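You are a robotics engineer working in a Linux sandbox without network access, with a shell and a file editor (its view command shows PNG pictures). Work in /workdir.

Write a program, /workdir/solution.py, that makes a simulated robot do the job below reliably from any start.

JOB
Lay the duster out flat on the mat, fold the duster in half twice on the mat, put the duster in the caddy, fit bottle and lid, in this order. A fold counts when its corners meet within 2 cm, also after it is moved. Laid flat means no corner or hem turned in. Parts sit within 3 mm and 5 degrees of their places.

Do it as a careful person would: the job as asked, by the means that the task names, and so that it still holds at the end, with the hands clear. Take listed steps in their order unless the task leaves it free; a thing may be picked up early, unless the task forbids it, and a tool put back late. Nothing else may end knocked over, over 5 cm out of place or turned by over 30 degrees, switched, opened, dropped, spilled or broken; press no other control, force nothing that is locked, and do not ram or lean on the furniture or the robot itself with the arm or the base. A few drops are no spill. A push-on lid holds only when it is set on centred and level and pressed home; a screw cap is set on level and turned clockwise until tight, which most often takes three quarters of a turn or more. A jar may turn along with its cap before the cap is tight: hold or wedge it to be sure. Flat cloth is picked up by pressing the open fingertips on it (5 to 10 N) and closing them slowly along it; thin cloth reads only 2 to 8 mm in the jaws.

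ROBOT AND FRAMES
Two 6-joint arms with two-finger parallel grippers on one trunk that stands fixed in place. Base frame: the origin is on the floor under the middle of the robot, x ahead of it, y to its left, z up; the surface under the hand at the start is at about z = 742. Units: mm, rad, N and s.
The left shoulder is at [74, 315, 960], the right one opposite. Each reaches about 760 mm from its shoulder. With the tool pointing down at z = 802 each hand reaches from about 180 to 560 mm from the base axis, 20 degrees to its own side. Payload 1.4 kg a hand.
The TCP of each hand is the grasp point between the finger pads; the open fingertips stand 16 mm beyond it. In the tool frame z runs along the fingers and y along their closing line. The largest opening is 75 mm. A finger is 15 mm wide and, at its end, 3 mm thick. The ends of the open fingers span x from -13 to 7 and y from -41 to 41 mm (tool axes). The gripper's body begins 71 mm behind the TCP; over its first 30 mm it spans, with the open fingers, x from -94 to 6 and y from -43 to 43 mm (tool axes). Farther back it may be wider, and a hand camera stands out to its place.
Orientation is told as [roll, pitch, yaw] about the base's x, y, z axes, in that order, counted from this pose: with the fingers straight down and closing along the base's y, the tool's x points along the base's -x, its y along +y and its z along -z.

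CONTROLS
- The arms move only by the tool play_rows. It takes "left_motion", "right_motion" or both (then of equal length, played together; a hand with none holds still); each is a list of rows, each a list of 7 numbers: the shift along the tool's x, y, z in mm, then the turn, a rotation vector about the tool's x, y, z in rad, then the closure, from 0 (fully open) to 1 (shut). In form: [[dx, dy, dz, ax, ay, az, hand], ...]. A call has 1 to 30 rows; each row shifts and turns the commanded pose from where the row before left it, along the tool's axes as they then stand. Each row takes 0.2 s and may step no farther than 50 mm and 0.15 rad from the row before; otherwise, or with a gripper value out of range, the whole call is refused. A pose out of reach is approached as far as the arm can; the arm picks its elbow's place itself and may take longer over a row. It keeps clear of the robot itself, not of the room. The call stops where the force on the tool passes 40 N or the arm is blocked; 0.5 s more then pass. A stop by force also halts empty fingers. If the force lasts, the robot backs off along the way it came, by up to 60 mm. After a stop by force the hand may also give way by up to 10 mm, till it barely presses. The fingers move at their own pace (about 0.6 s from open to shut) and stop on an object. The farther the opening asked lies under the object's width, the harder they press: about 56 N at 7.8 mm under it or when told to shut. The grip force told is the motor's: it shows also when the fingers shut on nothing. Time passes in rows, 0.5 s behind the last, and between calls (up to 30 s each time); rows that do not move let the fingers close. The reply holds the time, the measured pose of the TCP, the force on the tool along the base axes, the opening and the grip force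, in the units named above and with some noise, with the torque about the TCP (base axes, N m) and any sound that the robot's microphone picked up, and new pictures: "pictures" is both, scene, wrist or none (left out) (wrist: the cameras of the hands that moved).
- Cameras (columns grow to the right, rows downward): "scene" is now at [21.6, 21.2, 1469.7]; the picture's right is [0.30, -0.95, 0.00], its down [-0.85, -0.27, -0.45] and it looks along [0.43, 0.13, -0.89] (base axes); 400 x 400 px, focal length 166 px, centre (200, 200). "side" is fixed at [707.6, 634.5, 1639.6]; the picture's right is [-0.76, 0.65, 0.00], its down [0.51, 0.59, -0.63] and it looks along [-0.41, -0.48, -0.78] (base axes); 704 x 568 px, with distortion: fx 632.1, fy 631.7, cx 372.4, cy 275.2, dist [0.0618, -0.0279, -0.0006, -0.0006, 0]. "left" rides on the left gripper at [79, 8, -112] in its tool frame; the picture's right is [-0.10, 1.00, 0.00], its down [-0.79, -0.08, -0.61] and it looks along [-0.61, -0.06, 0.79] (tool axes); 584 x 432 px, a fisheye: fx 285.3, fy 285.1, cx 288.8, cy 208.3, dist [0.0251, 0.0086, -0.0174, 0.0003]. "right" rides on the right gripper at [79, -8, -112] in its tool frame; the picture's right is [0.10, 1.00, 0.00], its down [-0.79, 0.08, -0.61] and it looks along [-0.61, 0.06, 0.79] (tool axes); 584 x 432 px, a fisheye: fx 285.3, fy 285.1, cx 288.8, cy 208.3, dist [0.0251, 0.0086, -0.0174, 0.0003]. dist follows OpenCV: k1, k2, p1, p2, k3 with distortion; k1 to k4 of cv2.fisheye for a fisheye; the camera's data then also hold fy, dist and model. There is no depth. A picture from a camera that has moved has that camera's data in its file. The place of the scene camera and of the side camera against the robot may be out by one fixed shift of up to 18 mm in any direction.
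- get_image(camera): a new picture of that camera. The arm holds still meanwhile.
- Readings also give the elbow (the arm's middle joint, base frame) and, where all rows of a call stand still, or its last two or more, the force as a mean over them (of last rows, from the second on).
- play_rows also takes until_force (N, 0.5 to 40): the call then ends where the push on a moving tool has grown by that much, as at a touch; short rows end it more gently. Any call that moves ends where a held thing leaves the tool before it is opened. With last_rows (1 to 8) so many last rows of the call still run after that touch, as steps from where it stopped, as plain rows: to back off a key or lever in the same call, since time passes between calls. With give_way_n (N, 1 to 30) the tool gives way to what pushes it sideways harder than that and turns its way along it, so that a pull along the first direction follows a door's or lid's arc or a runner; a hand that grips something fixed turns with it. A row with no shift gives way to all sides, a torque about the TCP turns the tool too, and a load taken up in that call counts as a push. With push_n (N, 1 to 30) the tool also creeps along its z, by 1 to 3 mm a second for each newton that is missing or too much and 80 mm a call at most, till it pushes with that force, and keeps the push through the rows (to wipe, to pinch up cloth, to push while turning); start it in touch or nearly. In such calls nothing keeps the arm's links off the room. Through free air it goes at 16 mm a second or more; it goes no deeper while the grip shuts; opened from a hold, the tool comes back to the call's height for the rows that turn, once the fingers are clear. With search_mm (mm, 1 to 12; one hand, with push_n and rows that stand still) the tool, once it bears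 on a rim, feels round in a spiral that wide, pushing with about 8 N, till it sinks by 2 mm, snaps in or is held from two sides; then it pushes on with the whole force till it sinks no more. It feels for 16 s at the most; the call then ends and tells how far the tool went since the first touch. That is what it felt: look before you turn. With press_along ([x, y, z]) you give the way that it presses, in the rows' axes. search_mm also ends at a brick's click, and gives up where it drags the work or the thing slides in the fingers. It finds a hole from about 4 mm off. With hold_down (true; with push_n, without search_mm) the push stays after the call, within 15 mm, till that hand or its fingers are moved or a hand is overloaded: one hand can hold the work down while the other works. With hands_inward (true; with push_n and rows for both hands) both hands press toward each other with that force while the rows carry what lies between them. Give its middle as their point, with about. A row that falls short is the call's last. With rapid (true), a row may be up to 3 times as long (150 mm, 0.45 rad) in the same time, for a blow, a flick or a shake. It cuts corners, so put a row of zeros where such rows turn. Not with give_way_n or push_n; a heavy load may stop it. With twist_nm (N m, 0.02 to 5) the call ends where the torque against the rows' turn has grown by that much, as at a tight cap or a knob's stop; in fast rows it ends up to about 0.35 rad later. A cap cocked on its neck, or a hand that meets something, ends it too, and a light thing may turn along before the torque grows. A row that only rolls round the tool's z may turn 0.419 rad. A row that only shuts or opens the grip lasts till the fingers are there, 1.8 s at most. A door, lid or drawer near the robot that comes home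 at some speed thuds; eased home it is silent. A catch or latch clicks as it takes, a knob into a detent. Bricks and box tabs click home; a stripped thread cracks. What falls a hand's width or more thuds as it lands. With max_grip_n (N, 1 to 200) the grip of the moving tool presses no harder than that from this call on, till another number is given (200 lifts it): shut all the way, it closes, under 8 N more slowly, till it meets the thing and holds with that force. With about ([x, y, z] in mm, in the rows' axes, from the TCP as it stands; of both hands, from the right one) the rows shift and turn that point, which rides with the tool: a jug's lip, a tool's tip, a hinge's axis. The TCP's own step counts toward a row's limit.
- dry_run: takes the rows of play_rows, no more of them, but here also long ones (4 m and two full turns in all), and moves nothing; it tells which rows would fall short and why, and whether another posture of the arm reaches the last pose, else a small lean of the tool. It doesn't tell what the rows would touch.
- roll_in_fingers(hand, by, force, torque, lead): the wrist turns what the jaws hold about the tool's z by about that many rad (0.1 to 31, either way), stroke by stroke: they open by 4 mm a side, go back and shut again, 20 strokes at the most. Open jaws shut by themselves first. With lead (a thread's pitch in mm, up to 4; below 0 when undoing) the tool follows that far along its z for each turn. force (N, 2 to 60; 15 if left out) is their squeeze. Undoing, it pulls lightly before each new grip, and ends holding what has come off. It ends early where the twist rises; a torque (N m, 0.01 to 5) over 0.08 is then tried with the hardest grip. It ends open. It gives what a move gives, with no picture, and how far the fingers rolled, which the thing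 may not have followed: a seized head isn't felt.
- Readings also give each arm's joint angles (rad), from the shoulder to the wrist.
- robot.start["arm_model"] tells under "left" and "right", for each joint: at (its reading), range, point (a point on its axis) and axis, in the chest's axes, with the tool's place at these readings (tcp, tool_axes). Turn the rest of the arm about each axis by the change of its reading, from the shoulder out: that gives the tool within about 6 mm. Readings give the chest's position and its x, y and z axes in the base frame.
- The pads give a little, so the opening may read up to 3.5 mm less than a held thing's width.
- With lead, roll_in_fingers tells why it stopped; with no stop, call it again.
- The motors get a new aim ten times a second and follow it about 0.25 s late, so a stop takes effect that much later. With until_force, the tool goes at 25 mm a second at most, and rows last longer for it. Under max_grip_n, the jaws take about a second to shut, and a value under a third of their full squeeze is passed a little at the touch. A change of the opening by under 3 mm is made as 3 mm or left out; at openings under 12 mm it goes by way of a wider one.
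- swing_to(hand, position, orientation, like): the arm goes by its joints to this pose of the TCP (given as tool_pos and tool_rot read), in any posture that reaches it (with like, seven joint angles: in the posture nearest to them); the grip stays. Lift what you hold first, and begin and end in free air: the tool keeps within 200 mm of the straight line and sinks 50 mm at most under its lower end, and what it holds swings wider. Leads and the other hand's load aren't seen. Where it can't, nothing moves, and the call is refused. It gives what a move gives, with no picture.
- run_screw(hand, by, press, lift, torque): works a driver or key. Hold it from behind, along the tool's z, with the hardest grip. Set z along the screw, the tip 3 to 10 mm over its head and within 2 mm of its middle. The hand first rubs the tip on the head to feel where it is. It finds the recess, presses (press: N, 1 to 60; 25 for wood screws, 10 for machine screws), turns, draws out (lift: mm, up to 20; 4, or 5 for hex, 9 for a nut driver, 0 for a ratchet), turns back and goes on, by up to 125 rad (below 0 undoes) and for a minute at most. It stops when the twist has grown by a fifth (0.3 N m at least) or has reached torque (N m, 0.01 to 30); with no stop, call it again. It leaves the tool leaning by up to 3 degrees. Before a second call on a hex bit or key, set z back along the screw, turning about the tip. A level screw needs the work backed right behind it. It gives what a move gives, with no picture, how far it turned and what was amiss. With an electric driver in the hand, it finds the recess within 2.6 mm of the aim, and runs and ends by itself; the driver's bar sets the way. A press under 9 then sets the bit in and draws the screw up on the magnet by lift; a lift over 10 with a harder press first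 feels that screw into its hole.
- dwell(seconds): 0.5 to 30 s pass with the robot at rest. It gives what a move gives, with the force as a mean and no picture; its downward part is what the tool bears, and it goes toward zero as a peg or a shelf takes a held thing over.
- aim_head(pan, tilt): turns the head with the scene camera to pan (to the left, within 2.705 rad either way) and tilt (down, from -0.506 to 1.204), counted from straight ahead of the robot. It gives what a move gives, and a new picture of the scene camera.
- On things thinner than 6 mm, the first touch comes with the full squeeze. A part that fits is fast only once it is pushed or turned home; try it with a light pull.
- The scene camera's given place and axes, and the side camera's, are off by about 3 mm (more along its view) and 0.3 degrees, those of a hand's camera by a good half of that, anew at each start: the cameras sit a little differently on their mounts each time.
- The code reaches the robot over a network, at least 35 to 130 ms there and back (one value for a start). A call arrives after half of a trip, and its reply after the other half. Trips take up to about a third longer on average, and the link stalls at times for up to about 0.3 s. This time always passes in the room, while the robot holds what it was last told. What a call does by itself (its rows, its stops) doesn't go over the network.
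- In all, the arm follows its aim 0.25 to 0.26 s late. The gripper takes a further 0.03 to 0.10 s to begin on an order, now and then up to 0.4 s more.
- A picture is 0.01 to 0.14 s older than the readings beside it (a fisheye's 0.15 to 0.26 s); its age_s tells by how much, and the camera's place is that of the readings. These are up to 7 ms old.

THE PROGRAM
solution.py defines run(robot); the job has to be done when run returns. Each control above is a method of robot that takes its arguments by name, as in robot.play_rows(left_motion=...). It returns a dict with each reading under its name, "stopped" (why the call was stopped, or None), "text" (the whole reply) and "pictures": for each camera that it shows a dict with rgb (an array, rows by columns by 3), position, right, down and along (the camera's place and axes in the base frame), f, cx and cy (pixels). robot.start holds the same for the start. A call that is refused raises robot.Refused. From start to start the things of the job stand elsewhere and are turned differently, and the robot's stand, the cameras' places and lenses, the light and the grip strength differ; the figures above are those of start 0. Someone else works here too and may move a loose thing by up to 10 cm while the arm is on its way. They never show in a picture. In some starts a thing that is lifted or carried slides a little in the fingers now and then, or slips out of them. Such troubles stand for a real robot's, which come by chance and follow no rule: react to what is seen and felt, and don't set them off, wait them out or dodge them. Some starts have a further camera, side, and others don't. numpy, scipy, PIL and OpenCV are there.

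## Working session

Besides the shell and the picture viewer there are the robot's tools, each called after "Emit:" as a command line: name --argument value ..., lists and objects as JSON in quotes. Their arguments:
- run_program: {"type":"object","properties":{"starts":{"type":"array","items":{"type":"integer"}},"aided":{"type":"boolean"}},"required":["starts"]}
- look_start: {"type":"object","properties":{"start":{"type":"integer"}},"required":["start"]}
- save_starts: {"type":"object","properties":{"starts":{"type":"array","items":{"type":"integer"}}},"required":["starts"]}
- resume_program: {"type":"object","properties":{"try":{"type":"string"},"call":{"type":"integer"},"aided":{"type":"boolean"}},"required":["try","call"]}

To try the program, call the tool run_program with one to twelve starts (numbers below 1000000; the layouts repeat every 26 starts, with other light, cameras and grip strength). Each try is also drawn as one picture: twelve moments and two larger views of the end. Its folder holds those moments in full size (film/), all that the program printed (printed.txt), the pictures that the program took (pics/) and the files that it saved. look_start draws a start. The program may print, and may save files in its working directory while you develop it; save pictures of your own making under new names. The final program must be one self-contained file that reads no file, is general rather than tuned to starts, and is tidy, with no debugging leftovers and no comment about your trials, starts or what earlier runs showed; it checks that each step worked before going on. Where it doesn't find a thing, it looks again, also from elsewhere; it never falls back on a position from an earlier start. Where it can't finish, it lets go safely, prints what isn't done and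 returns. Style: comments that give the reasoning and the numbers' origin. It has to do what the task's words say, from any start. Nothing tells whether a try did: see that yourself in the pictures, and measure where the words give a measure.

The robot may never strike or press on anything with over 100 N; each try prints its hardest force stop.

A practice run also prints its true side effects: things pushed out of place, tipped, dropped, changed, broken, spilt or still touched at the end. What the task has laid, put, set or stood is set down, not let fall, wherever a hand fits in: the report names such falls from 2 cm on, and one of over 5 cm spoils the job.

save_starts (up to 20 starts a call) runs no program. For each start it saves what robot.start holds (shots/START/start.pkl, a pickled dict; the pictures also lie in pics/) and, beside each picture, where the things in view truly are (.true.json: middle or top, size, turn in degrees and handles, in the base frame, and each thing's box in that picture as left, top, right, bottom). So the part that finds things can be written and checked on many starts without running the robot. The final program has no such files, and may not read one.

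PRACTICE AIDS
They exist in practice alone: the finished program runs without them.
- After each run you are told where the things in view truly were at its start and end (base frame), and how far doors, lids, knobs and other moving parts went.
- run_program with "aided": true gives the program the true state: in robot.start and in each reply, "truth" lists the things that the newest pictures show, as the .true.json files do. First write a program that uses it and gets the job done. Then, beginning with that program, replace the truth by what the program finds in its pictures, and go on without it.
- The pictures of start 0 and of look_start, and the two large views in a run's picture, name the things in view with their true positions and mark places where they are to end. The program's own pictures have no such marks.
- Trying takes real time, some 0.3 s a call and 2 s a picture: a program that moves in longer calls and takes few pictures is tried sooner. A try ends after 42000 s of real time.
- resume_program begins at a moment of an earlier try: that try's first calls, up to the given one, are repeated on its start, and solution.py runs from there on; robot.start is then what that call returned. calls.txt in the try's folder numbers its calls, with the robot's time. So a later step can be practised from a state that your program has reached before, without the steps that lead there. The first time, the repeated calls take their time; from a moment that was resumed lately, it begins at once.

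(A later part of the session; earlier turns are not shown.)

```bash
cd /workdir; cat src/p3_arm.py
```

```text
# ----------------------------------------------------------------------------
# The arms: self-calibration on the mat, and moves that allow for friction
# ----------------------------------------------------------------------------

class Calibration:
    """Kalman filter for how an arm truly stands, given its readings.

    The readings are off by up to 6 degrees. Every hand picture that shows the
    mat's edges tells the camera's true pose, and so trains this model. All
    places in the program are thereby counted from the mat.

    Unknowns, as (mean, spread), from fits of this model to the arms:"""

    PRIOR = np.array(
        [(0, .015), (0, .02), (0, .02), (0, .05), (0, .05), (0, .06)]              # joint offsets, rad
        + [(.42, .15), (.08, .05), (.05, .05), (.07, .1), (.15, .1), (.12, .1)]    # twist per rad of lag
        + [(0, 1e-6), (.0008, .0005), (0, .0015), (.007, .004), (.008, .01), (.004, .01)]  # sag per N m
        + [(0, 1.5), (0, 1.5), (0, 4), (0, .003), (0, .003), (0, .003)]            # tool shift and turn
        + [(6, 14), (0, 14), (0, 5), (0, .008), (-.015, .008)])                    # base shift and lean
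    UNMODELLED = np.diag(np.square([0.8, 0.8, 0.6, 0.002, 0.002, 0.002]))          # what such fits leave

    def __init__(self, hand):
        self.hand = hand
        self.mean = self.PRIOR[:, 0].copy()
        self.cov = np.diag(self.PRIOR[:, 1] ** 2)

    def pose(self, q, lag):
        """The true TCP and tool axes, and how they change with the unknowns."""
        p, rot, points, axes = forward(self.hand, q)
        # Rough masses (kg) of the links and the hand; only the trend with posture matters.
        masses = [(1, points[1:3].mean(0), 1.2), (2, points[2:4].mean(0), 1.0),
                  (4, points[4], 0.85), (5, p - rot @ (30, 0, 95), 0.8)]
        load = 9.81e-3 * sum(m * (np.arange(6) <= link) * cross2(c - points, axes) for link, c, m in masses)
        m = self.mean
        p, rot, points, axes = forward(self.hand, q + m[:6] + m[6:12] * lag + m[12:18] * load)
        joints = np.vstack([np.cross(axes, p - points).T, axes.T])
        arm, lean = p + rot @ m[18:21] - points[0], turn([m[27], m[28], 0])
        base = np.vstack([np.c_[np.eye(3), np.cross(np.eye(3)[:2], arm).T], np.c_[np.zeros((3, 3)), np.eye(3)[:, :2]]])
        slope = np.hstack([joints, joints * lag, joints * load, np.kron(np.eye(2), rot), base])
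        return points[0] + m[24:27] + lean @ arm, lean @ rot @ turn(m[21:24]), slope

    def joints_for(self, p, rot):
        """The readings at which the tool truly has this pose."""
        aim_p, aim_rot = p, rot
        for _ in range(3):
            q = np.clip(inverse(self.hand, aim_p, aim_rot)[0], JOINT_MIN, JOINT_MAX)
            true_p, true_rot, _ = self.pose(q, np.zeros(6))
            read_p, read_rot = forward(self.hand, q)[:2]
            aim_p, aim_rot = p + read_p - true_p, rot @ true_rot.T @ read_rot
        return np.clip(inverse(self.hand, aim_p, aim_rot)[0], JOINT_MIN, JOINT_MAX)

    def correct(self, view, read, q, lag, mat, learn):
        """Gives the view its true place, and the tool's as view.tool; learns from the mat's edges."""
        p, rot, slope = self.pose(q, lag)
        offset, mount = read[1].T @ (view.p - read[0]), read[1].T @ view.rot
        rays = view.rays(mat_border(view))
        rays = rays[np.abs(mat.outside(border_misfit(mat, MAT_Z, rays, p + rot @ offset, rot @ mount)[1])) < 90]
        spread = slope @ self.cov @ slope.T + self.UNMODELLED * (1 if learn else 6)
        whiten = np.linalg.cholesky(np.linalg.inv(spread)).T
        x, view.support = np.zeros(6), 0

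        def misfit(x):
            tool = turn(x[3:]) @ rot
            return view.focal[0] * border_misfit(mat, MAT_Z, rays, p + x[:3] + tool @ offset, tool @ mount)[0]

        def slope_at(x):
            steps = np.diag([0.1] * 3 + [0.0003] * 3)
            return np.array([(misfit(x + s) - misfit(x - s)) / (2 * s.sum()) for s in steps]).T

        if len(rays) >= 30:
            # Neighbouring border points err together, so each counts as if good to 1 px only.
            first = np.clip(view.focal[0] * np.sqrt(np.trace(spread[3:, 3:])) + 2, 3, 25)
            for width in np.repeat(np.geomspace(first, 0.7, 5), 3):
                r, grad = misfit(x), slope_at(x)
                # What hides the mat gives false edges inside it, never outside.
                weight = 1 / (1 + (r / width / np.where(r > 0, 1 + width / 8, 1)) ** 2) ** 2 / max(width / 2, 1) ** 2
                info = grad.T @ (weight[:, None] * grad)
                pull = grad.T @ (weight * (grad @ x - r))
                x = np.linalg.solve(info + whiten.T @ whiten, pull)
            r = misfit(x)
            support = int(np.sum(np.abs(r) < 0.8))
            if support >= max(25, 0.4 * len(r)) and np.mean(r > 2.5) < 0.08 and norm(whiten @ x) < 7:
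                view.support = support
                if learn:
                    gain = self.cov @ slope.T @ whiten.T @ whiten
                    self.mean += gain @ x
                    self.cov -= gain @ (spread - np.linalg.inv(info + whiten.T @ whiten)) @ gain.T
            else:
                x = np.zeros(6)
        view.tool = p + x[:3], turn(x[3:]) @ rot
        view.p, view.rot = view.tool[0] + view.tool[1] @ offset, view.tool[1] @ mount
        view.surprise = x


class Arm:
    # Friction leaves each joint about this far short of its command (readings against commands).
    FRICTION = np.array([0.005, 0.018, 0.016, 0.011, 0.010, 0.009])
    STIFFNESS = np.array([80.0, 80.0, 80.0, 10.0, 10.0, 10.0])   # N m / rad; agrees with the force readings

    def __init__(self, hand, reply):
        self.hand = hand
        self.calibration = Calibration(hand)
        self.closure = 0.0
        self.take(reply)
        self.anchor()

    def take(self, reply):
        rot = Rotation.from_euler("xyz", reply[self.hand + "_tool_rot"]).as_matrix() @ FINGERS_DOWN
        self.read = np.array(reply[self.hand + "_tool_pos"], float), rot
        self.q = inverse(self.hand, *self.read)[0]
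        self.width = reply[self.hand + "_width"]
        self.force = np.array(reply.get(self.hand + "_mean force", reply[self.hand + "_force"]), float)

    def anchor(self):
        """Takes the present readings for the commanded pose."""
        self.sent, self.aim, self.lead = self.read, self.q.copy(), np.zeros(6)
        self.goal, self.stance = self.pose(), None

    def lag(self):
        return np.clip(self.q - inverse(self.hand, *self.sent)[0], -0.04, 0.04)

    def pose(self):
        return self.calibration.pose(self.q, self.lag())[:2]

    def tips(self):
        p, rot = self.pose()
        return p + rot @ (-3, 0, TIP)

    def command(self, q):
        """Joint command that brings the arm to q: it leads by the friction, the way each joint goes."""
        step = q - self.aim
        moving = np.abs(step) > 0.0015
        self.lead = np.where(moving, np.sign(step) * self.FRICTION, self.lead)
        self.aim = np.where(moving, q, self.aim)
        return q + self.lead

    def row_to(self, q, closure):
        p, rot = forward(self.hand, q)[:2]
        row = [*(self.sent[1].T @ (p - self.sent[0])), *turn_vector(self.sent[1].T @ rot), closure]
        self.sent = p, rot
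        return [float(v) for v in row]


def rest_stance(hand):
    """Up and out to the side, out of the other hand's way and of the head's view."""
    return Stance((280, 400 * SIDE[hand], 965), 0, 0.15)


def raised(hand, p, rot):
    """This pose moved up over everything on the table, and inward where the reach asks for it."""
    inward = -at(along(bearing(hand, p)), 0)
    for back in range(0, 120, 15):
        higher = at(p, max(p[2], 915)) + back * inward
        if reaches(hand, higher, rot, spare=5, margin=0):
            return higher, rot
    return p, rot


def rows_needed(hand, q0, q1):
    """A row may go 50 mm and 0.15 rad at most; the fastest eighth of the move sets the pace."""
    poses = [forward(hand, q)[:2] for q in np.linspace(q0, q1, 9)]
    pace = max(max(norm(p1 - p0) / 46, norm(turn_vector(rot0.T @ rot1)) / 0.138)
               for (p0, rot0), (p1, rot1) in zip(poses, poses[1:]))
    return max(1, int(np.ceil(8 * pace)), int(np.ceil(np.abs(q1 - q0).max() / 0.16)))


def straight(starts, legs):
    """Poses on straight lines from stance to stance; each leg is ({hand: stance}, mm to a row)."""
    paths = {hand: [] for hand in legs[0][0]}
    for goals, step in legs:
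        # The yaw is counted from the arm's bearing, so it never passes the last joint's end stops.
        ends = {hand: [np.r_[s.tips, wrap(s.yaw - bearing(hand, s.tips)), s.pitch] for s in (starts[hand], goal)]
                for hand, goal in goals.items()}
        count = int(np.ceil(max(max(norm((b - a)[:3]) / step, norm((b - a)[3:]) / 0.12, 1) for a, b in ends.values())))
        for hand, (a, b) in ends.items():
            paths[hand] += [Stance(x[:3], x[3] + bearing(hand, x), x[4]).pose(hand)
                            for x in np.linspace(a, b, count + 1)[1:]]
        starts = goals
    return paths


class Rig:
    """Both arms and the cameras. Poses given to it are true ones: (TCP, tool axes)."""

    # The beam that carries the arms, as a box (footprint, top); measured in the side pictures.
    BEAM = Square((-360, 0), 0, 500), 885.0

    def __init__(self, robot):
        self.robot = robot
        self.arms = {hand: Arm(hand, robot.start) for hand in SIDE}
        self.mat = None
        self.room = []      # further boxes to keep out of

    def take(self, reply):
        for arm in self.arms.values():
            arm.take(reply)
        return reply

    def angles(self, hand):
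        return inverse(hand, *self.arms[hand].goal)[0]

    def room_gap(self, shape):
        """How clear one arm's balls are of the table, the boxes and its own shoulder."""
        gaps = [gap(shape[:8], shape[-2:]), (shape[1:, 2] - shape[1:, 3]).min() - MAT_Z]
        for square, top in self.room + [self.BEAM]:
            beside = np.linalg.norm(np.maximum(np.abs(square.local(shape[:-1])) - square.half, 0), axis=1)
            gaps.append((np.hypot(beside, np.maximum(shape[:-1, 2] - top, 0)) - shape[:-1, 3]).min())
        return min(gaps)

    def clearance(self, angles):
        """The least gap in mm with these hands at these joint angles, and the other as it stands."""
        shapes = {hand: balls(hand, angles[hand] if hand in angles else self.angles(hand)) for hand in SIDE}
        return min(gap(*shapes.values()) - 12, *(self.room_gap(shapes[hand]) for hand in angles))

    def path_clearance(self, paths):
        return min(self.clearance({hand: inverse(hand, *pose)[0] for hand, pose in zip(paths, poses)})
                   for poses in zip(*paths.values()))

    def play(self, commands, still=0, **options):
        """Plays joint commands, given for each hand as a list of (angles, closure)."""
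        steps = {hand: [] for hand in commands}
        last = {hand: inverse(hand, *self.arms[hand].sent)[0] for hand in commands}
        for step in zip(*commands.values()):
            parts = max(rows_needed(hand, last[hand], q) for hand, (q, _) in zip(commands, step))
            for hand, (q, closure) in zip(commands, step):
                steps[hand] += [(between, closure) for between in np.linspace(last[hand], q, parts + 1)[1:]]
                last[hand], self.arms[hand].closure = q, closure
        for hand in commands:
            steps[hand] += [(last[hand], self.arms[hand].closure)] * still
        for first in range(0, len(steps[hand]), 30):
            rows = {hand + "_motion": [self.arms[hand].row_to(*step) for step in steps[hand][first:first + 30]]
                    for hand in commands}
            stopped = self.take(self.robot.play_rows(**rows, **options))["stopped"]
            if not stopped:
                continue
            for hand in commands:   # after a stop the robot commands the pose that it measures
                self.arms[hand].sent = self.arms[hand].read
            if "left the tool" not in stopped:
                for hand in commands:
                    self.arms[hand].anchor()
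                raise Knocked(stopped)
            # Cloth that shifts between closing jaws stops a call too, so go on; the caller checks its grip.
            row = re.search(r"row (\d+)", stopped)
            done = min(first + (int(row.group(1)) if row else 30), len(steps[hand]) - 1)
            return self.play({hand: steps[hand][done:] for hand in commands}, **options)

    def follow(self, paths, still=0, **options):
        """Goes through the poses of each hand's path by the joints, a row or more to each."""
        commands = {}
        for hand, path in paths.items():
            arm = self.arms[hand]
            commands[hand] = [(arm.command(arm.calibration.joints_for(*pose)), arm.closure) for pose in path]
            arm.goal = path[-1]
        self.play(commands, still, **options)

    def swing(self, goals, still=0):
        """By the joints to these poses or stances, round about if the straight way is not clear."""
        poses = {hand: goal.pose(hand) if isinstance(goal, Stance) else goal for hand, goal in goals.items()}
        now = {hand: self.arms[hand].goal for hand in goals}
        rest = {hand: rest_stance(hand).pose(hand) for hand in goals}
        risen, above = ({hand: raised(hand, *where[hand]) for hand in goals} for where in (now, poses))
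        routes = [[], [above], [risen], [risen, above]]
        routes += [[risen, {**risen, hand: above[hand]}, above] for hand in goals]
        routes += [[risen, rest, {**rest, hand: above[hand]}, above] for hand in goals]

        def least_gap(route):
            stops = [np.array([inverse(hand, *stop[hand])[0] for hand in goals]) for stop in [now] + route + [poses]]
            return min(self.clearance(dict(zip(goals, q))) for a, b in zip(stops, stops[1:]) for q in np.linspace(a, b, 12))

        enough = min(5, *(self.path_clearance({hand: [end[hand]] for hand in goals}) - 3 for end in (now, poses)))
        route = next((route for route in routes if least_gap(route) >= enough), None)
        if route is None:
            route = max(routes, key=least_gap)
            if least_gap(route) < enough - 25:   # more than the balls and boxes have to spare
                raise Failed("no clear way for the arm")
        for hand, goal in goals.items():
            self.arms[hand].stance = goal if isinstance(goal, Stance) else None
        self.follow({hand: [stop[hand] for stop in route + [poses]] for hand in goals}, still)

    def line(self, *legs, still=0, **options):
        """Straight from stance to stance; each leg is ({hand: stance}, mm to a row)."""
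        paths = straight({hand: arm.stance for hand, arm in self.arms.items()}, legs)
        for hand, stance in legs[-1][0].items():
            self.arms[hand].stance = stance
        self.follow(paths, still, **options)

    def shifted(self, hands, shift):
        return {hand: self.arms[hand].stance.moved(shift) for hand in hands}

    def press(self, hands, force, still=1):
        """Leans the fingertips on what is under them, by bending the soft joints just so far."""
        commands = {}
        for hand in hands:
            arm = self.arms[hand]
            q = arm.calibration.joints_for(*arm.goal)
            p, rot, points, axes = forward(hand, q)
            torque = np.cross(axes, p + rot @ (-3, 0, TIP) - points) @ (-force * UP) / 1000
            commands[hand] = [(arm.command(q + share * torque / Arm.STIFFNESS), arm.closure) for share in (0.5, 1)]
        self.play(commands, still)

    def settle(self, hands, within=2.0, tries=3):
        """Takes out what friction has left between each hand and its goal."""
        for _ in range(tries):
            commands = {}
            for hand in hands:
                arm = self.arms[hand]
                p, rot = arm.pose()
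                if norm(p - arm.goal[0]) + 100 * norm(turn_vector(rot @ arm.goal[1].T)) <= within + 0.5:
                    continue
                error = arm.calibration.joints_for(*arm.goal) - arm.calibration.joints_for(p, rot)
                lead, way = inverse(hand, *arm.sent)[0] - arm.q, np.sign(error)
                # A joint that is pushed the right way already needs the rest of the way on top;
                # one that must turn back needs its friction the other way as well.
                moving = np.abs(error) > np.array([1, 1, 1, 2, 2, 4]) * 0.001
                arm.lead = np.where(moving, way * np.maximum(way * lead, 0.85 * Arm.FRICTION), lead)
                arm.aim = arm.q + error * moving
                commands[hand] = [(arm.aim + arm.lead, arm.closure)]
            if not commands:
                return
            self.play(commands, still=1)

    def grip(self, widths, rows=1, still=0, **options):
        """Moves the jaws to these openings in so many rows."""
        commands = {}
        for hand, width in widths.items():
            arm = self.arms[hand]
            q = inverse(hand, *arm.sent)[0]
            steps = np.linspace(arm.closure, 1 - width / OPENING, rows + 1)[1:]
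            # Small steps under 12 mm would go by way of a wider opening, so the last step is a long one.
            steps[:-1] = np.minimum(steps[:-1], 0.8)
            # A row that only works the jaws may last 1.8 s; with a hair of roll it lasts 0.2 s.
            commands[hand] = [(q + (0, 0, 0, 0, 0, 0.002 * ((rows - i) % 2 == 0)), float(c)) for i, c in enumerate(steps)]
        self.play(commands, still, **options)

    def look(self, hand, learn=True):
        """A picture from a hand at rest, with its true place. learn=False while the hand bears on something."""
        arm = self.arms[hand]
        view = View(self.robot.get_image(camera=hand)["pictures"][hand])
        arm.calibration.correct(view, arm.read, arm.q, arm.lag(), self.mat, learn)
        rows, cols = view.rgb.shape[:2]
        covered = behind_gripper(np.stack(np.meshgrid(np.arange(cols), np.arange(rows)), -1), arm.width).astype(np.uint8)
        for *centre, radius in balls(OTHER[hand], self.angles(OTHER[hand])):
            size = view.focal[0] * (radius + 15) / max(norm(centre - view.p), 100)
            cv2.circle(covered, tuple(int(x) for x in view.project(centre)[0]), int(size), 1, -1)
        view.covered = covered > 0
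        return view
```

```bash
cd /workdir; cat src/p4_looking.py src/p5_cloth_sight.py
```

```text
# ----------------------------------------------------------------------------
# Looking
# ----------------------------------------------------------------------------

def scene_view(rig, target=None):
    """A picture from the head, turned to the target first if one is given."""
    if target is None:
        return View(rig.robot.get_image(camera="scene")["pictures"]["scene"])
    pan = np.clip(heading(target), -2.7, 2.7)
    tilt = np.clip(np.arctan2(1470 - MAT_Z, norm(target[:2]) - 20), 0, 1.2)   # the head is at z = 1470
    return View(rig.take(rig.robot.aim_head(pan=float(pan), tilt=float(tilt)))["pictures"]["scene"])


def find_mat(view):
    """The mat in a picture from the head, or None."""
    for part in blobs(view.blue(), 300):
        points = view.on_plane(np.argwhere(part)[:, ::-1], MAT_Z)[:, :2]
        centre, size, angle = cv2.minAreaRect(points.astype(np.float32))
        if np.abs(np.array(size) / (2 * MAT_HALF) - 1).max() > 0.15:
            continue
        border = view.on_plane(mat_border(view), MAT_Z)
        first = np.r_[centre, wrap(np.radians(angle), np.pi / 2)]
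        border = border[np.abs(Square(first[:2], first[2], MAT_HALF).outside(border)) < 25]
        if len(border) > 60:
            fit = least_squares(lambda x: Square(x[:2], x[2], MAT_HALF).outside(border), first,
                                loss="soft_l1", f_scale=3, x_scale=[1, 1, 0.005]).x
            return Square(fit[:2], fit[2], MAT_HALF)
    return None


def viewpoint(rig, hand, points, distance, unlike=(), divide=None):
    """A pose from which the hand's camera sees these points steeply and past its shut fingers.

    With `divide`, the arm keeps to its own side of that y, for the other's sake."""
    offset, mount = hand_camera(hand)
    points, now = np.reshape(points, (-1, 3)), rig.angles(hand)
    centre, best = points.mean(0), (np.inf, None)
    home, rng = bearing(hand, centre), np.random.default_rng(0)
    for _ in range(5000):
        rot = turn(rng.uniform(-0.2, 1.0) * at(along(home - np.pi / 2), 0)) @ \
            facing(home + rng.uniform(-2.0, 2.0), rng.uniform(-0.7, 0.3))
        sight = rot @ mount @ unit([rng.uniform(-0.6, 0.6), rng.uniform(-0.5, -0.1), 1])
        eye = centre - sight * distance * rng.uniform(0.85, 1.2)
        p = eye - rot @ offset
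        if sight[2] > -0.7 or not reaches(hand, p, rot):
            continue
        c = (points - eye) @ rot @ mount
        radius = np.hypot(c[:, 0], c[:, 1]) + 1e-9
        uv = (289, 208) + 285 * c[:, :2] * (np.arctan2(radius, c[:, 2]) / radius)[:, None]
        seen = (uv[:, 1] > 12) & (np.hypot(*(uv - (289, 208)).T) < 275) & ~behind_gripper(uv, 0)
        q = inverse(hand, p, rot)[0]
        cost = 8 * (1 - seen.mean()) + 3 * (1 + sight[2]) + abs(norm(eye - centre) / distance - 1)
        cost += 0.1 * np.abs(q - now).max() + sum(max(0.0, 1.5 - norm(eye - v.p) / 100) for v in unlike)
        if cost >= best[0]:
            continue
        shape = balls(hand, q)
        if divide is None:
            apart = gap(shape, balls(OTHER[hand], rig.angles(OTHER[hand])))
        else:
            apart = 2 * (SIDE[hand] * (shape[:, 1] - divide) - shape[:, 3]).min()
        if apart > 30 and rig.room_gap(shape) > 25:
            best = cost, (p, rot)
    if best[1] is None:
        raise Failed("the %s hand finds no place to look from" % hand)
    return best[1]


def park(rig, hands, still=0):
    goals = {hand: rest_stance(hand) for hand in hands
             if norm(rig.arms[hand].goal[0] - rest_stance(hand).pose(hand)[0]) > 1}
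    if goals:
        rig.swing(goals, still)


def look_at(rig, hands, points, distance, unlike=()):
    """Moves these empty hands to good viewpoints and takes a picture with each."""
    divide = float(np.clip(np.mean(points, axis=0)[1], -20, 80)) if len(hands) == 2 else None
    poses = {hand: viewpoint(rig, hand, points, distance, unlike, divide) for hand in hands}
    for hand in hands:
        rig.arms[hand].closure = 1.0
    rig.swing(poses, still=3)
    return [rig.look(hand) for hand in hands]


def spread_over(square, z, count=5):
    grid = np.linspace(-square.half, square.half, count)
    return np.array([at(square.place((a, b)), z) for a in grid for b in grid])


def around_mat(mat):
    """Boxes for whatever may stand round the mat: the bottle and lid on the left, the caddy
    on the right, and the leaflet that leans back behind it. Heights are those of these things."""
    far = MAT_HALF + 500
    return [(Square(mat.place(centre), mat.yaw, 500), top) for centre, top in (
        ((0, far + 22), 846), ((0, -far - 34), 797), ((far + 30, 0), 830), ((far + 85, 0), 1010))]


def calibrate(rig):
    """Finds the mat, then lets each hand see it from several sides until its pictures hold no surprise."""
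    park(rig, SIDE, still=1)
    for target in ((430, 50), (430, 300), (430, -250), (700, 0)):
        rig.mat = find_mat(scene_view(rig, np.array(target, float)))
        if rig.mat is not None:
            break
    else:
        raise Failed("the mat was not found")
    rig.room = around_mat(rig.mat)
    seen, agreed = [], dict.fromkeys(SIDE, 0)
    for _ in range(6):
        seen = seen[-4:] + look_at(rig, SIDE, spread_over(rig.mat, MAT_Z), 430, unlike=seen)
        for hand, view in zip(SIDE, seen[-2:]):
            if view.support < 100 or (agreed[hand] and norm(view.surprise[:3]) > 16):
                rig.arms[hand].calibration, agreed[hand] = Calibration(hand), 0
            else:
                agreed[hand] += 1
        if min(agreed.values()) >= 2:
            return
    raise Failed("the hands do not see the mat's edges")


# ----------------------------------------------------------------------------
# Seeing the duster
# ----------------------------------------------------------------------------

DUSTER = 300.0          # its side, as it measures when flat
CLOTH_Z = MAT_Z + 2     # where its hems lie


def ramp(value, bad, good):
    """0 at `bad` and beyond, 1 at `good` and beyond."""
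    return float(np.clip((value - bad) / (good - bad), 0, 1))


def borders(mask, origin):
    """The outer border of each part of a map: anticlockwise, a point to each mm."""
    contours, _ = cv2.findContours(mask.astype(np.uint8), cv2.RETR_EXTERNAL, cv2.CHAIN_APPROX_NONE)
    for contour in sorted(contours, key=cv2.contourArea, reverse=True):
        if cv2.contourArea(contour) < 300:
            break
        points = ndimage.gaussian_filter1d(contour[:, 0, ::-1] + origin, 1.0, axis=0, mode="wrap")
        if np.sum(cross2(points, np.roll(points, -1, axis=0))) < 0:
            points = points[::-1]
        points = np.vstack([points, points[:1]])
        way = np.r_[0, np.cumsum(np.linalg.norm(np.diff(points, axis=0), axis=1))]
        yield np.c_[tuple(np.interp(np.arange(0, way[-1]), way, points[:, k]) for k in (0, 1))]


class Spot:
    """A point of the duster's outline, the way out of the cloth there, and where it was seen from."""

    def __init__(self, tip, out, eye):
        self.tip, self.out, self.eye = at(tip, CLOTH_Z), out, eye


class Corner(Spot):
    """A point that juts out of the duster's outline."""

    def __init__(self, border, index, eye):
        steps, ways, feet, self.runs = np.arange(1, 200), [], [], []
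        for side in (1, -1):
            edge = border[(index + side * steps) % len(border)]
            foot, way = edge[4:24].mean(0), unit(edge[14:24].mean(0) - edge[4:14].mean(0))
            straight = (np.abs(cross2(way, edge - foot)) < 2 + 0.08 * steps) & ((edge - foot) @ way > 0.9 * steps - 20)
            self.runs.append(int(np.argmin(np.r_[straight, False])))
            ways.append(way)
            feet.append(foot)
        self.angle = float(np.arccos(np.clip(ways[0] @ ways[1], -1, 1)))
        super().__init__(border[index], unit([ways[0][1] - ways[1][1], ways[1][0] - ways[0][0]] - ways[0] - ways[1]), eye)
        self.apex = feet[0] + ways[0] * cross2(feet[1] - feet[0], ways[1]) / max(cross2(ways[0], ways[1]), 0.1)
        self.blunt = norm(self.apex - border[index])
        self.creases = 0.0

    def rate(self):
        """0 to 1: how much it looks like a true corner that lies free.

        Those are square, sharp, smooth, and their hems run straight for a while.
        A fold that meets a hem looks much the same, but shows a crease or a round tip."""
        square = 0.25 + 0.75 * min(ramp(self.angle, 2.3, 1.75), 0.5 + 0.5 * ramp(self.angle, 0.8, 1.25))
        sharp = 0.3 + 0.7 * ramp(self.blunt * np.sin(self.angle / 2), 5.5, 2.5)
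        free = 0.25 + 0.45 * ramp(min(self.runs), 20, 60) + 0.3 * ramp(max(self.runs), 40, 130)
        self.quality = square * sharp * free * (0.45 + 0.55 * ramp(self.creases, 0.05, 0.02))


class Sighting:
    """The duster in one picture, as a map of the mat's plane with 1 mm to a cell."""

    def __init__(self, view, centre, half):
        cells = np.arange(-half, half + 1.0)
        grid = np.stack(np.meshgrid(centre[0] + cells, centre[1] + cells, [CLOTH_Z], indexing="ij"), -1)[:, :, 0]
        uv = view.project(grid).reshape(len(cells), len(cells), 2).astype(np.float32)

        def mapped(image):
            return cv2.remap(image.astype(np.float32), uv, None, cv2.INTER_LINEAR)

        self.origin, inside = grid[0, 0, :2], view.inside(uv)
        self.cloth = inside & (mapped(view.yellowness()) > 0.11)
        self.hidden = ~inside | (mapped(view.covered & ~view.yellow() & ~view.blue()) > 0.5)
        self.hidden &= ndimage.binary_dilation(ndimage.binary_erosion(self.hidden, iterations=3), iterations=4)
        self.blind = ndimage.binary_dilation(self.hidden, iterations=4)
        self.cloth = ndimage.binary_fill_holes(self.cloth)
        shade = cv2.GaussianBlur(np.log(mapped(view.smooth[..., :2].sum(2)) + 10), (0, 0), 1.5)
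        slope = np.hypot(*np.gradient(shade))
        within = ndimage.binary_erosion(self.cloth, iterations=6)
        self.corners = []
        for border in borders(self.cloth, self.origin):
            ahead, behind = np.roll(border, -14, axis=0) - border, border - np.roll(border, 14, axis=0)
            bend = np.arctan2(cross2(behind, ahead), np.sum(behind * ahead, axis=1))
            for index in np.flatnonzero((bend > 0.5) & (bend == ndimage.maximum_filter1d(bend, 25, mode="wrap"))):
                if self.blind[self.cell(border[(index + np.arange(-10, 11)) % len(border)])].any():
                    continue
                corner = Corner(border, index, view.p)
                near = within & (np.linalg.norm(grid - corner.tip, axis=2) < 42)
                corner.creases = float(np.percentile(slope[near], 95)) if near.any() else 1.0
                corner.rate()
                self.corners.append(corner)

    def cell(self, points):
        index = np.clip(np.round(np.asarray(points)[..., :2] - self.origin).astype(int), 0, len(self.cloth) - 1)
        return index[..., 0], index[..., 1]


def meeting(eyes, points):
    """Where the rays from the eyes through the points pass nearest to each other, and by how much they miss."""
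    across = [np.eye(3) - np.outer(*[unit(p - eye)] * 2) for eye, p in zip(eyes, points)]
    spot = np.linalg.solve(sum(across) + 1e-9 * np.eye(3), sum(a @ eye for a, eye in zip(across, eyes)))
    return spot, 2 * max(norm(a @ (spot - eye)) for a, eye in zip(across, eyes))


class Duster:
    """What one or two pictures tell of the duster: outline, area and corners."""

    def __init__(self, views, mat):
        sightings = [Sighting(view, mat.centre, MAT_HALF + 90) for view in views]
        # A raised part hides some mat behind it, but another piece for each camera.
        mask = np.any([s.cloth for s in sightings], axis=0) & np.all([s.cloth | s.blind for s in sightings], axis=0)
        parts = blobs(mask, 2500)
        if not parts:
            raise Failed("the duster was not found on the mat")
        first, last = sightings[0], sightings[-1]
        self.border = next(borders(parts[0], first.origin))
        self.spread = parts[0].sum() / DUSTER**2
        self.centre = np.argwhere(parts[0]).mean(0) + first.origin
        self.unseen = int(np.sum(first.blind[first.cell(self.border)] & last.blind[last.cell(self.border)]))
        self.corners, left_over = [], sorted(last.corners if last is not first else [], key=lambda c: -c.quality)
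        for corner in sorted(first.corners, key=lambda c: -c.quality):
            for twin in left_over:
                spot, miss = meeting((corner.eye, twin.eye), (corner.tip, twin.tip))
                if miss < 6 and MAT_Z - 10 < spot[2] < MAT_Z + 50 and corner.out @ twin.out > 0.7:
                    left_over.remove(twin)
                    corner.tip, corner.out = spot, unit(corner.out + twin.out)
                    # What stands off the mat mostly has other layers under it.
                    corner.quality = (corner.quality + twin.quality) / 2 * (0.5 + 0.5 * ramp(spot[2], 775, 752))
                    break
            else:
                corner.quality *= 0.9 if last is first or last.blind[last.cell(corner.tip)] else 0.4
            self.corners.append(corner)
        for corner in left_over:
            corner.quality *= 0.9 if first.blind[first.cell(corner.tip)] else 0.4
        self.corners = [c for c in self.corners + left_over
                        if np.linalg.norm(self.border - c.tip[:2], axis=1).min() < 22]
        self.corners.sort(key=lambda c: -c.quality)

    def bulge(self, a, b):
        """How far the outline strays from the straight line between two of its points."""
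        i, j = sorted(int(np.argmin(np.linalg.norm(self.border - p[:2], axis=1))) for p in (a, b))
        arcs = self.border[i:j + 1], np.vstack([self.border[j:], self.border[:i + 1]])
        return min(float(np.abs(cross2(unit((b - a)[:2]), arc - a[:2])).max()) for arc in arcs)
```

```bash
cd /workdir; cat src/p6_cloth_work.py
```

```text
# ----------------------------------------------------------------------------
# Handling the duster
# ----------------------------------------------------------------------------

INSET = 19.0        # a corner is pinched this far in, so both fingertips stand on cloth
BITE = 30.0         # opening for a pinch; it gathers a ridge half as high
PRESS = 6.0         # N; the task says 5 to 10
HELD = 0.3          # empty jaws read 0, one doubled layer about 1.6 mm
SPAN = DUSTER - INSET * np.sqrt(2)      # between the pinches of two neighbouring corners


def work_square(mat):
    """Where the duster is laid out: well on the mat, and as near both arms as that allows."""
    play = MAT_HALF - DUSTER / 2 - 15
    return Square(mat.place(np.clip(mat.local(np.array([410.0, 0.0])), -play, play)), mat.yaw, DUSTER / 2)


def survey(rig, hands, square, distance=420):
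    """Looks at the duster where it should be, and again from elsewhere if part of it is hidden."""
    duster, views = None, []
    for _ in range(3):
        views += look_at(rig, hands, spread_over(square, MAT_Z), distance, unlike=views)
        try:
            duster = Duster(views[-len(hands):], rig.mat)
        except Failed:
            square, distance = rig.mat, 480
            continue
        if duster.unseen < 15 or len(hands) == 1:
            break
        square = Square(duster.centre, 0, np.abs(duster.border - duster.centre).max())
    if duster is None:
        raise Failed("the duster was not found on the mat")
    return duster


def stances_at(rig, hand, tips, yaws):
    """Ways to set both fingertips down at this place, as (cost, stance), the best first.

    Far places need the hand swung forward, which works only when it faces away from its shoulder.
    `yaws` are the wanted ones, counted from that direction."""
    found, home = [], bearing(hand, tips)
    for yaw in sorted({*np.clip(yaws, -1.8, 1.8), *np.arange(-1.8, 1.81, 0.15)}):
        for pitch in sorted(np.arange(-0.4, 0.81, 0.05), key=abs):
            stance = Stance(tips, home + yaw, pitch)
            pose = stance.leant(hand, 0)
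            if reaches(hand, *pose) and reaches(hand, *stance.moved(25 * UP).leant(hand, 0)):
                if rig.room_gap(balls(hand, inverse(hand, *pose)[0])) > 0:
                    found.append((np.abs(yaw - np.array(yaws)).min() + 0.8 * abs(pitch), stance))
                break
    return sorted(found, key=lambda f: f[0])


def pinch_stances(rig, hand, corner, inset=INSET):
    """The jaws close across the corner's diagonal; the hand may face along it either way."""
    tips = at(corner.tip[:2] - inset * corner.out, MAT_Z)
    yaw = wrap(heading(corner.out) - bearing(hand, tips))
    return stances_at(rig, hand, tips, [yaw - np.pi, yaw, yaw + np.pi])


def holding(rig):
    return [hand for hand, arm in rig.arms.items() if arm.closure == 1 and HELD < arm.width < 20]


def find_again(view, corner):
    """The corner's tip as a close look shows it, or None if the duster is no longer there."""
    sighting, best = Sighting(view, corner.tip, 90), (np.inf, None)
    for other in sighting.corners:
        spot, miss = meeting((corner.eye, other.eye), (corner.tip, other.tip))
        level = view.on_plane(view.project(other.tip), corner.tip[2])[0]
        # Two looks from much the same side don't tell the height.
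        crossed = norm(np.cross(unit(spot - corner.eye), unit(spot - other.eye))) > 0.35
        tip = spot if crossed and miss < 5 and MAT_Z - 4 < spot[2] < MAT_Z + 40 else level
        if other.out @ corner.out > 0.6 and norm(tip[:2] - corner.tip[:2]) < 20:
            best = min(best, (norm(tip - corner.tip), tip), key=lambda b: b[0])
    if best[1] is not None:
        return best[1]
    inner, outer = (sighting.cell(corner.tip[:2] + reach * corner.out) for reach in (-14, 25))
    return corner.tip if (sighting.cloth | sighting.hidden)[inner] and not sighting.cloth[outer] else None


def pinch(rig, grips, bite=BITE, force=PRESS):
    """Pinches up the duster at {hand: (corner, stance)}, and tells which hands got hold of it.

    Someone may have moved it while the arm was on its way, so each hand looks again from close by."""
    for hand in grips:
        rig.arms[hand].closure = 1 - bite / OPENING
    rig.swing({hand: stance.moved(at(-12 * along(stance.yaw), 75)) for hand, (_, stance) in grips.items()}, still=3)
    spots = {}
    for hand, (corner, stance) in grips.items():
        tip = find_again(rig.look(hand), corner)
        if tip is None:
            return []
        spots[hand] = stance.moved(at(tip - corner.tip, 0))

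    def over(height):
        return {hand: stance.moved(height * UP) for hand, stance in spots.items()}

    rig.line((over(40), 25), (over(12), 14), still=1)
    rig.settle(grips, tries=1)
    rig.line((over(2), 10))
    rig.press(grips, force)
    rig.grip(dict.fromkeys(grips, 0), rows=4, still=1)
    rig.line((over(12), 8), (over(35), 15))
    return [hand for hand in grips if hand in holding(rig)]


def let_go(rig, hands, bite=BITE, force=0.0):
    """Opens as far as the pinch closed, which smooths its ridge out again, and rises."""
    if force:
        rig.press(hands, force)
    rig.grip(dict.fromkeys(hands, bite), rows=3, still=2)
    rig.line((rig.shifted(hands, 20 * UP), 10), (rig.shifted(hands, 110 * UP), 40))


def retreat(rig):
    """After a knock or a failed step: lets go, and gets both hands up and away."""
    for _ in range(3):
        try:
            rig.grip(dict.fromkeys(SIDE, 55), still=2)
            rig.follow({hand: [raised(hand, *arm.goal)] for hand, arm in rig.arms.items()})
            park(rig, SIDE)
            return
        except Failed as failure:
            print("while backing off:", failure)


def draw_out(rig, hand):
    """Lifts the duster by one hand and trails it across the mat, ending low and still holding it."""
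    mat, side, stance = rig.mat, SIDE[hand], rig.arms[hand].stance
    near = max(mat.local(np.array([300.0, 0.0]))[0], -160)
    start, end = mat.place((near + 180, -185 * side)), mat.place((near, 185 * side))
    # The diagonal of 424 mm, less the inset, just clears the mat from this height.
    top = Stance(at(start, MAT_Z + 410), bearing(hand, start))
    middle = (stance.tips[:2] + mat.centre) / 2
    park(rig, [OTHER[hand]])
    rig.line(({hand: Stance(at(middle, 980), wrist_yaw(hand, middle, stance.yaw))}, 40), ({hand: top}, 40), still=2)
    if hand in holding(rig):
        rig.line(({hand: Stance(at(end, MAT_Z + 50), wrist_yaw(hand, end, heading(start - end), 1.0))}, 30))


class Spreading:
    """The way in which both hands, from these stances, lift the duster, stretch it and lay it down."""

    TOP = MAT_Z + DUSTER + 25

    def __init__(self, rig, stances, body):
        self.rig, self.stances, self.work = rig, stances, work_square(rig.mat)
        left, right = stances["left"].tips[:2], stances["right"].tips[:2]
        self.width, self.middle = norm(left - right), (left + right) / 2
        self.twist = wrap(self.work.yaw + np.pi / 2 - heading(left - right))
        # The held hem is drawn away from the robot or toward it, whichever keeps the same
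        # face up: turning the duster over would twist the corners in the jaws.
        self.way = 1 if cross2(unit(left - right), body - self.middle) > -25 else -1

    def yaw(self, hand, place, share=1.0):
        """The hand's yaw, counted from its bearing, when it has turned along with the duster."""
        stance = self.stances[hand]
        home = bearing(hand, stance.tips)
        return wrap(stance.yaw - home) + share * self.twist + home - bearing(hand, place)

    def hold(self, middle, z, width, share=1.0):
        across = along(self.work.yaw + np.pi / 2 - (1 - share) * self.twist) * width / 2
        places = {hand: middle + side * across for hand, side in SIDE.items()}
        return {hand: Stance(at(p, z), bearing(hand, p) + np.clip(self.yaw(hand, p, share), -1.8, 1.8))
                for hand, p in places.items()}

    def middle_at(self, ahead, width):
        """The held hem's middle, so far along the way; a wide hold moves toward the mat's middle."""
        mat, play = self.rig.mat, max(MAT_HALF - 25 - width / 2, 0)
        x, y = mat.local(self.work.place((self.way * ahead, 0)))
        return mat.place((x, np.clip(y, -play, play)))

    def hang(self, width):
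        return self.hold(self.middle_at(SPAN / 2 - DUSTER - 15, width), self.TOP, width)

    def lift(self):
        width = max(self.width - 12, min(self.width, 230))
        legs = [(self.hold(self.middle + (self.work.centre - self.middle) * share, z, width, share), 40)
                for share, z in ((0.15, 860), (0.5, 960), (0.85, 1030))]
        return legs + [(self.hang(width), 40)]

    def is_clear(self):
        return self.rig.path_clearance(straight(self.stances, self.lift())) > 0

    def stretch(self):
        """Parts the hands until the soft arms stay behind their command, and tells the width."""
        arms = self.rig.arms
        width = norm(arms["left"].stance.tips - arms["right"].stance.tips)
        while width < DUSTER * np.sqrt(2) and len(holding(self.rig)) == 2:
            width += 22
            self.rig.line((self.hang(width), 11), still=1)
            reached = norm(arms["left"].tips() - arms["right"].tips())
            say('stretch', width, reached, arms['left'].force, arms['right'].force) #DEV
            if width - reached > 14:
                return reached - 3
        return width

    def run(self):
        rig = self.rig
        rig.line(*self.lift())
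        width = self.stretch()
        side_view(rig) #DEV
        if len(holding(rig)) < 2:
            return
        ends = {}
        for hand, stance in self.hold(self.middle_at(SPAN / 2, width), MAT_Z + 4, width).items():
            found = stances_at(rig, hand, stance.tips, [self.yaw(hand, stance.tips)])
            ends[hand] = found[0][1] if found else stance
        back = at(-self.way * self.work.axes[0], 0)
        # The free hem meets the mat while the hands move on, so it trails instead of curling under.
        rig.line((self.hang(width), 20), ({hand: s.moved(45 * back + 25 * UP) for hand, s in ends.items()}, 30),
                 ({hand: s.moved(8 * back + 6 * UP) for hand, s in ends.items()}, 15), (ends, 6), still=1)
        let_go(rig, SIDE, force=DEV['var'] % 2 * 2.5)


def best_pair(rig, duster, least):
    """Grips for both hands on what is most likely one hem, or None if no pair is worth `least`."""
    pairs = []
    for i, a in enumerate(duster.corners[:5]):
        for b in duster.corners[i + 1:9]:
            length = norm(a.tip - b.tip)
            worth = a.quality * (0.35 + 0.65 * ramp(b.quality, 0, 0.8))
            worth *= 0.3 + 0.7 * ramp(duster.bulge(a.tip, b.tip), 30, 12)
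            worth *= 0.15 + 0.85 * ramp(length, 170, 270) * ramp(length, 335, 312)
            if worth > least and length > 185:
                pairs += [(worth, a, b), (worth, b, a)]
    known, best = {}, (least, None)
    for worth, *corners in sorted(pairs, key=lambda p: -p[0]):
        if worth <= best[0] or corners[0].tip[1] < corners[1].tip[1] - 110:
            continue
        for key in zip(SIDE, corners):
            if key not in known:
                known[key] = pinch_stances(rig, *key)[:8]
        choices = [(a[0] + b[0], a[1], b[1]) for a in known["left", corners[0]] for b in known["right", corners[1]]]
        for cost, left, right in sorted(choices, key=lambda c: c[0])[:20]:
            spreading = Spreading(rig, {"left": left, "right": right}, duster.centre)
            value = worth * np.exp(-0.12 * cost - 0.1 * abs(spreading.twist))
            if value <= best[0]:
                break
            if rig.path_clearance({"left": [left.pose("left")], "right": [right.pose("right")]}) > 0 and spreading.is_clear():
                best = value, {"left": (corners[0], left), "right": (corners[1], right)}
                break
    say('pair', best[0], least) #DEV
    return best[1]


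def best_first_grip(rig, duster):
    """One hand's grip on the likeliest corner; the hand on the mat's side trails it out more easily."""
    best = 0.0, None
    for corner in duster.corners[:6]:
        for hand in SIDE:
            for cost, stance in pinch_stances(rig, hand, corner)[:1]:
                value = corner.quality * np.exp(-0.25 * cost + SIDE[hand] * (rig.mat.centre[1] - 40) / 500)
                best = max(best, (value, {hand: (corner, stance)}), key=lambda b: b[0])
    return best[1]


def best_second_grip(rig, hand, duster):
    """The free hand's grip on the trailed-out duster: the held corner's neighbour, if that shows."""
    held, best = rig.arms[OTHER[hand]].stance, (0.0, None)
    for corner in duster.corners[:8]:
        length = norm(corner.tip - held.tips)
        worth = corner.quality * (1 + 1.5 * ramp(length, 225, 260) * ramp(length, 320, 295))
        if length < 205 or worth <= best[0]:
            continue
        for cost, stance in pinch_stances(rig, hand, corner)[:6]:
            spreading = Spreading(rig, {hand: stance, OTHER[hand]: held}, duster.centre)
            if rig.path_clearance({hand: [stance.pose(hand)]}) > 0 and spreading.is_clear():
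                best = max(best, (worth * np.exp(-0.15 * cost), {hand: (corner, stance)}), key=lambda b: b[0])
                break
    return best[1]


def spread_once(rig, duster, afresh):
    """One round of opening the duster out. Every round tends to free more of its hem and corners."""
    best = duster.corners[0].quality if duster.corners else 0
    grips = None if afresh else best_pair(rig, duster, max(best * (0.22 - 0.18 * ramp(duster.spread, 0.4, 0.8)), 0.02))
    if grips is None:
        grips = best_first_grip(rig, duster)
        if grips is None:
            raise Failed("no corner of the duster is in reach")
        park(rig, [hand for hand in SIDE if hand not in grips])
    tell('grips', grips) #DEV
    hands = pinch(rig, grips)
    say('held', hands, [a.width for a in rig.arms.values()]) #DEV
    if len(hands) == 1:
        draw_out(rig, hands[0])
        free = OTHER[hands[0]]
        if hands[0] in holding(rig):
            duster = survey(rig, [free], Square(rig.mat.place((work_square(rig.mat).local(rig.mat.centre)[0] * -0.5, 70 * SIDE[free])), 0, 135), 370)
            grips = best_second_grip(rig, free, duster)
            tell('second', grips) #DEV
            if grips is not None:
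                pinch(rig, grips)
        say('held', holding(rig), [a.width for a in rig.arms.values()]) #DEV
    if len(holding(rig)) == 2:
        Spreading(rig, {hand: arm.stance for hand, arm in rig.arms.items()}, duster.centre).run()
    for hand in holding(rig):
        # With one hand left on it, it is trailed out and set down rather than dropped.
        if rig.arms[hand].stance.tips[2] > MAT_Z + 60:
            draw_out(rig, hand)
        rig.line(({hand: rig.arms[hand].stance.raised_to(MAT_Z + 12)}, 20))
        let_go(rig, [hand])


def flat_corners(duster, mat):
    """The four corners (near right, far right, far left, near left) if the duster lies flat, else None.

    A corner that is turned in leaves a blunt outline and short sides; a turned-in hem or a pleat, too little area."""
    if duster.spread < 0.955 or duster.unseen:
        return None
    corners = sorted(duster.corners[:4], key=lambda c: heading(mat.axes @ (c.tip[:2] - duster.centre)))
    if len(corners) < 4 or any(c.quality < 0.5 or mat.outside(c.tip) > 0 for c in corners):
        return None
    for a, b in zip(corners, corners[1:] + corners[:1]):
        if abs(norm(a.tip - b.tip) - DUSTER) > 12 or duster.bulge(a.tip, b.tip) > 10:
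            return None
    return corners


def flatten(rig, rounds=14):
    """Opens the duster out until it lies flat on the mat, and returns its corners."""
    work, before = work_square(rig.mat), 0.0
    for _ in range(rounds):
        try:
            duster = survey(rig, SIDE, Square(work.centre, work.yaw, work.half + 20))
            corners = flat_corners(duster, rig.mat)
            say('ROUND', _, 'spread', duster.spread, 'true', truth('duster')['lies_open'] if truth('duster') else '', 'top', truth('duster')['top_z'] if truth('duster') else '', 'unseen', duster.unseen, [round(c.quality, 2) for c in duster.corners[:6]], corners is not None) #DEV
            if corners is not None:
                return corners
            # A round that opened nothing would only repeat itself: two layers were pinched as one.
            afresh = duster.spread < min(before + 0.03, 0.62)
            before = 0.0 if afresh else duster.spread
            spread_once(rig, duster, afresh)
        except Failed as failure:
            print("while opening out the duster:", failure)
            say('FAILED', failure) #DEV
            retreat(rig)
    raise Failed("the duster does not lie flat")
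```

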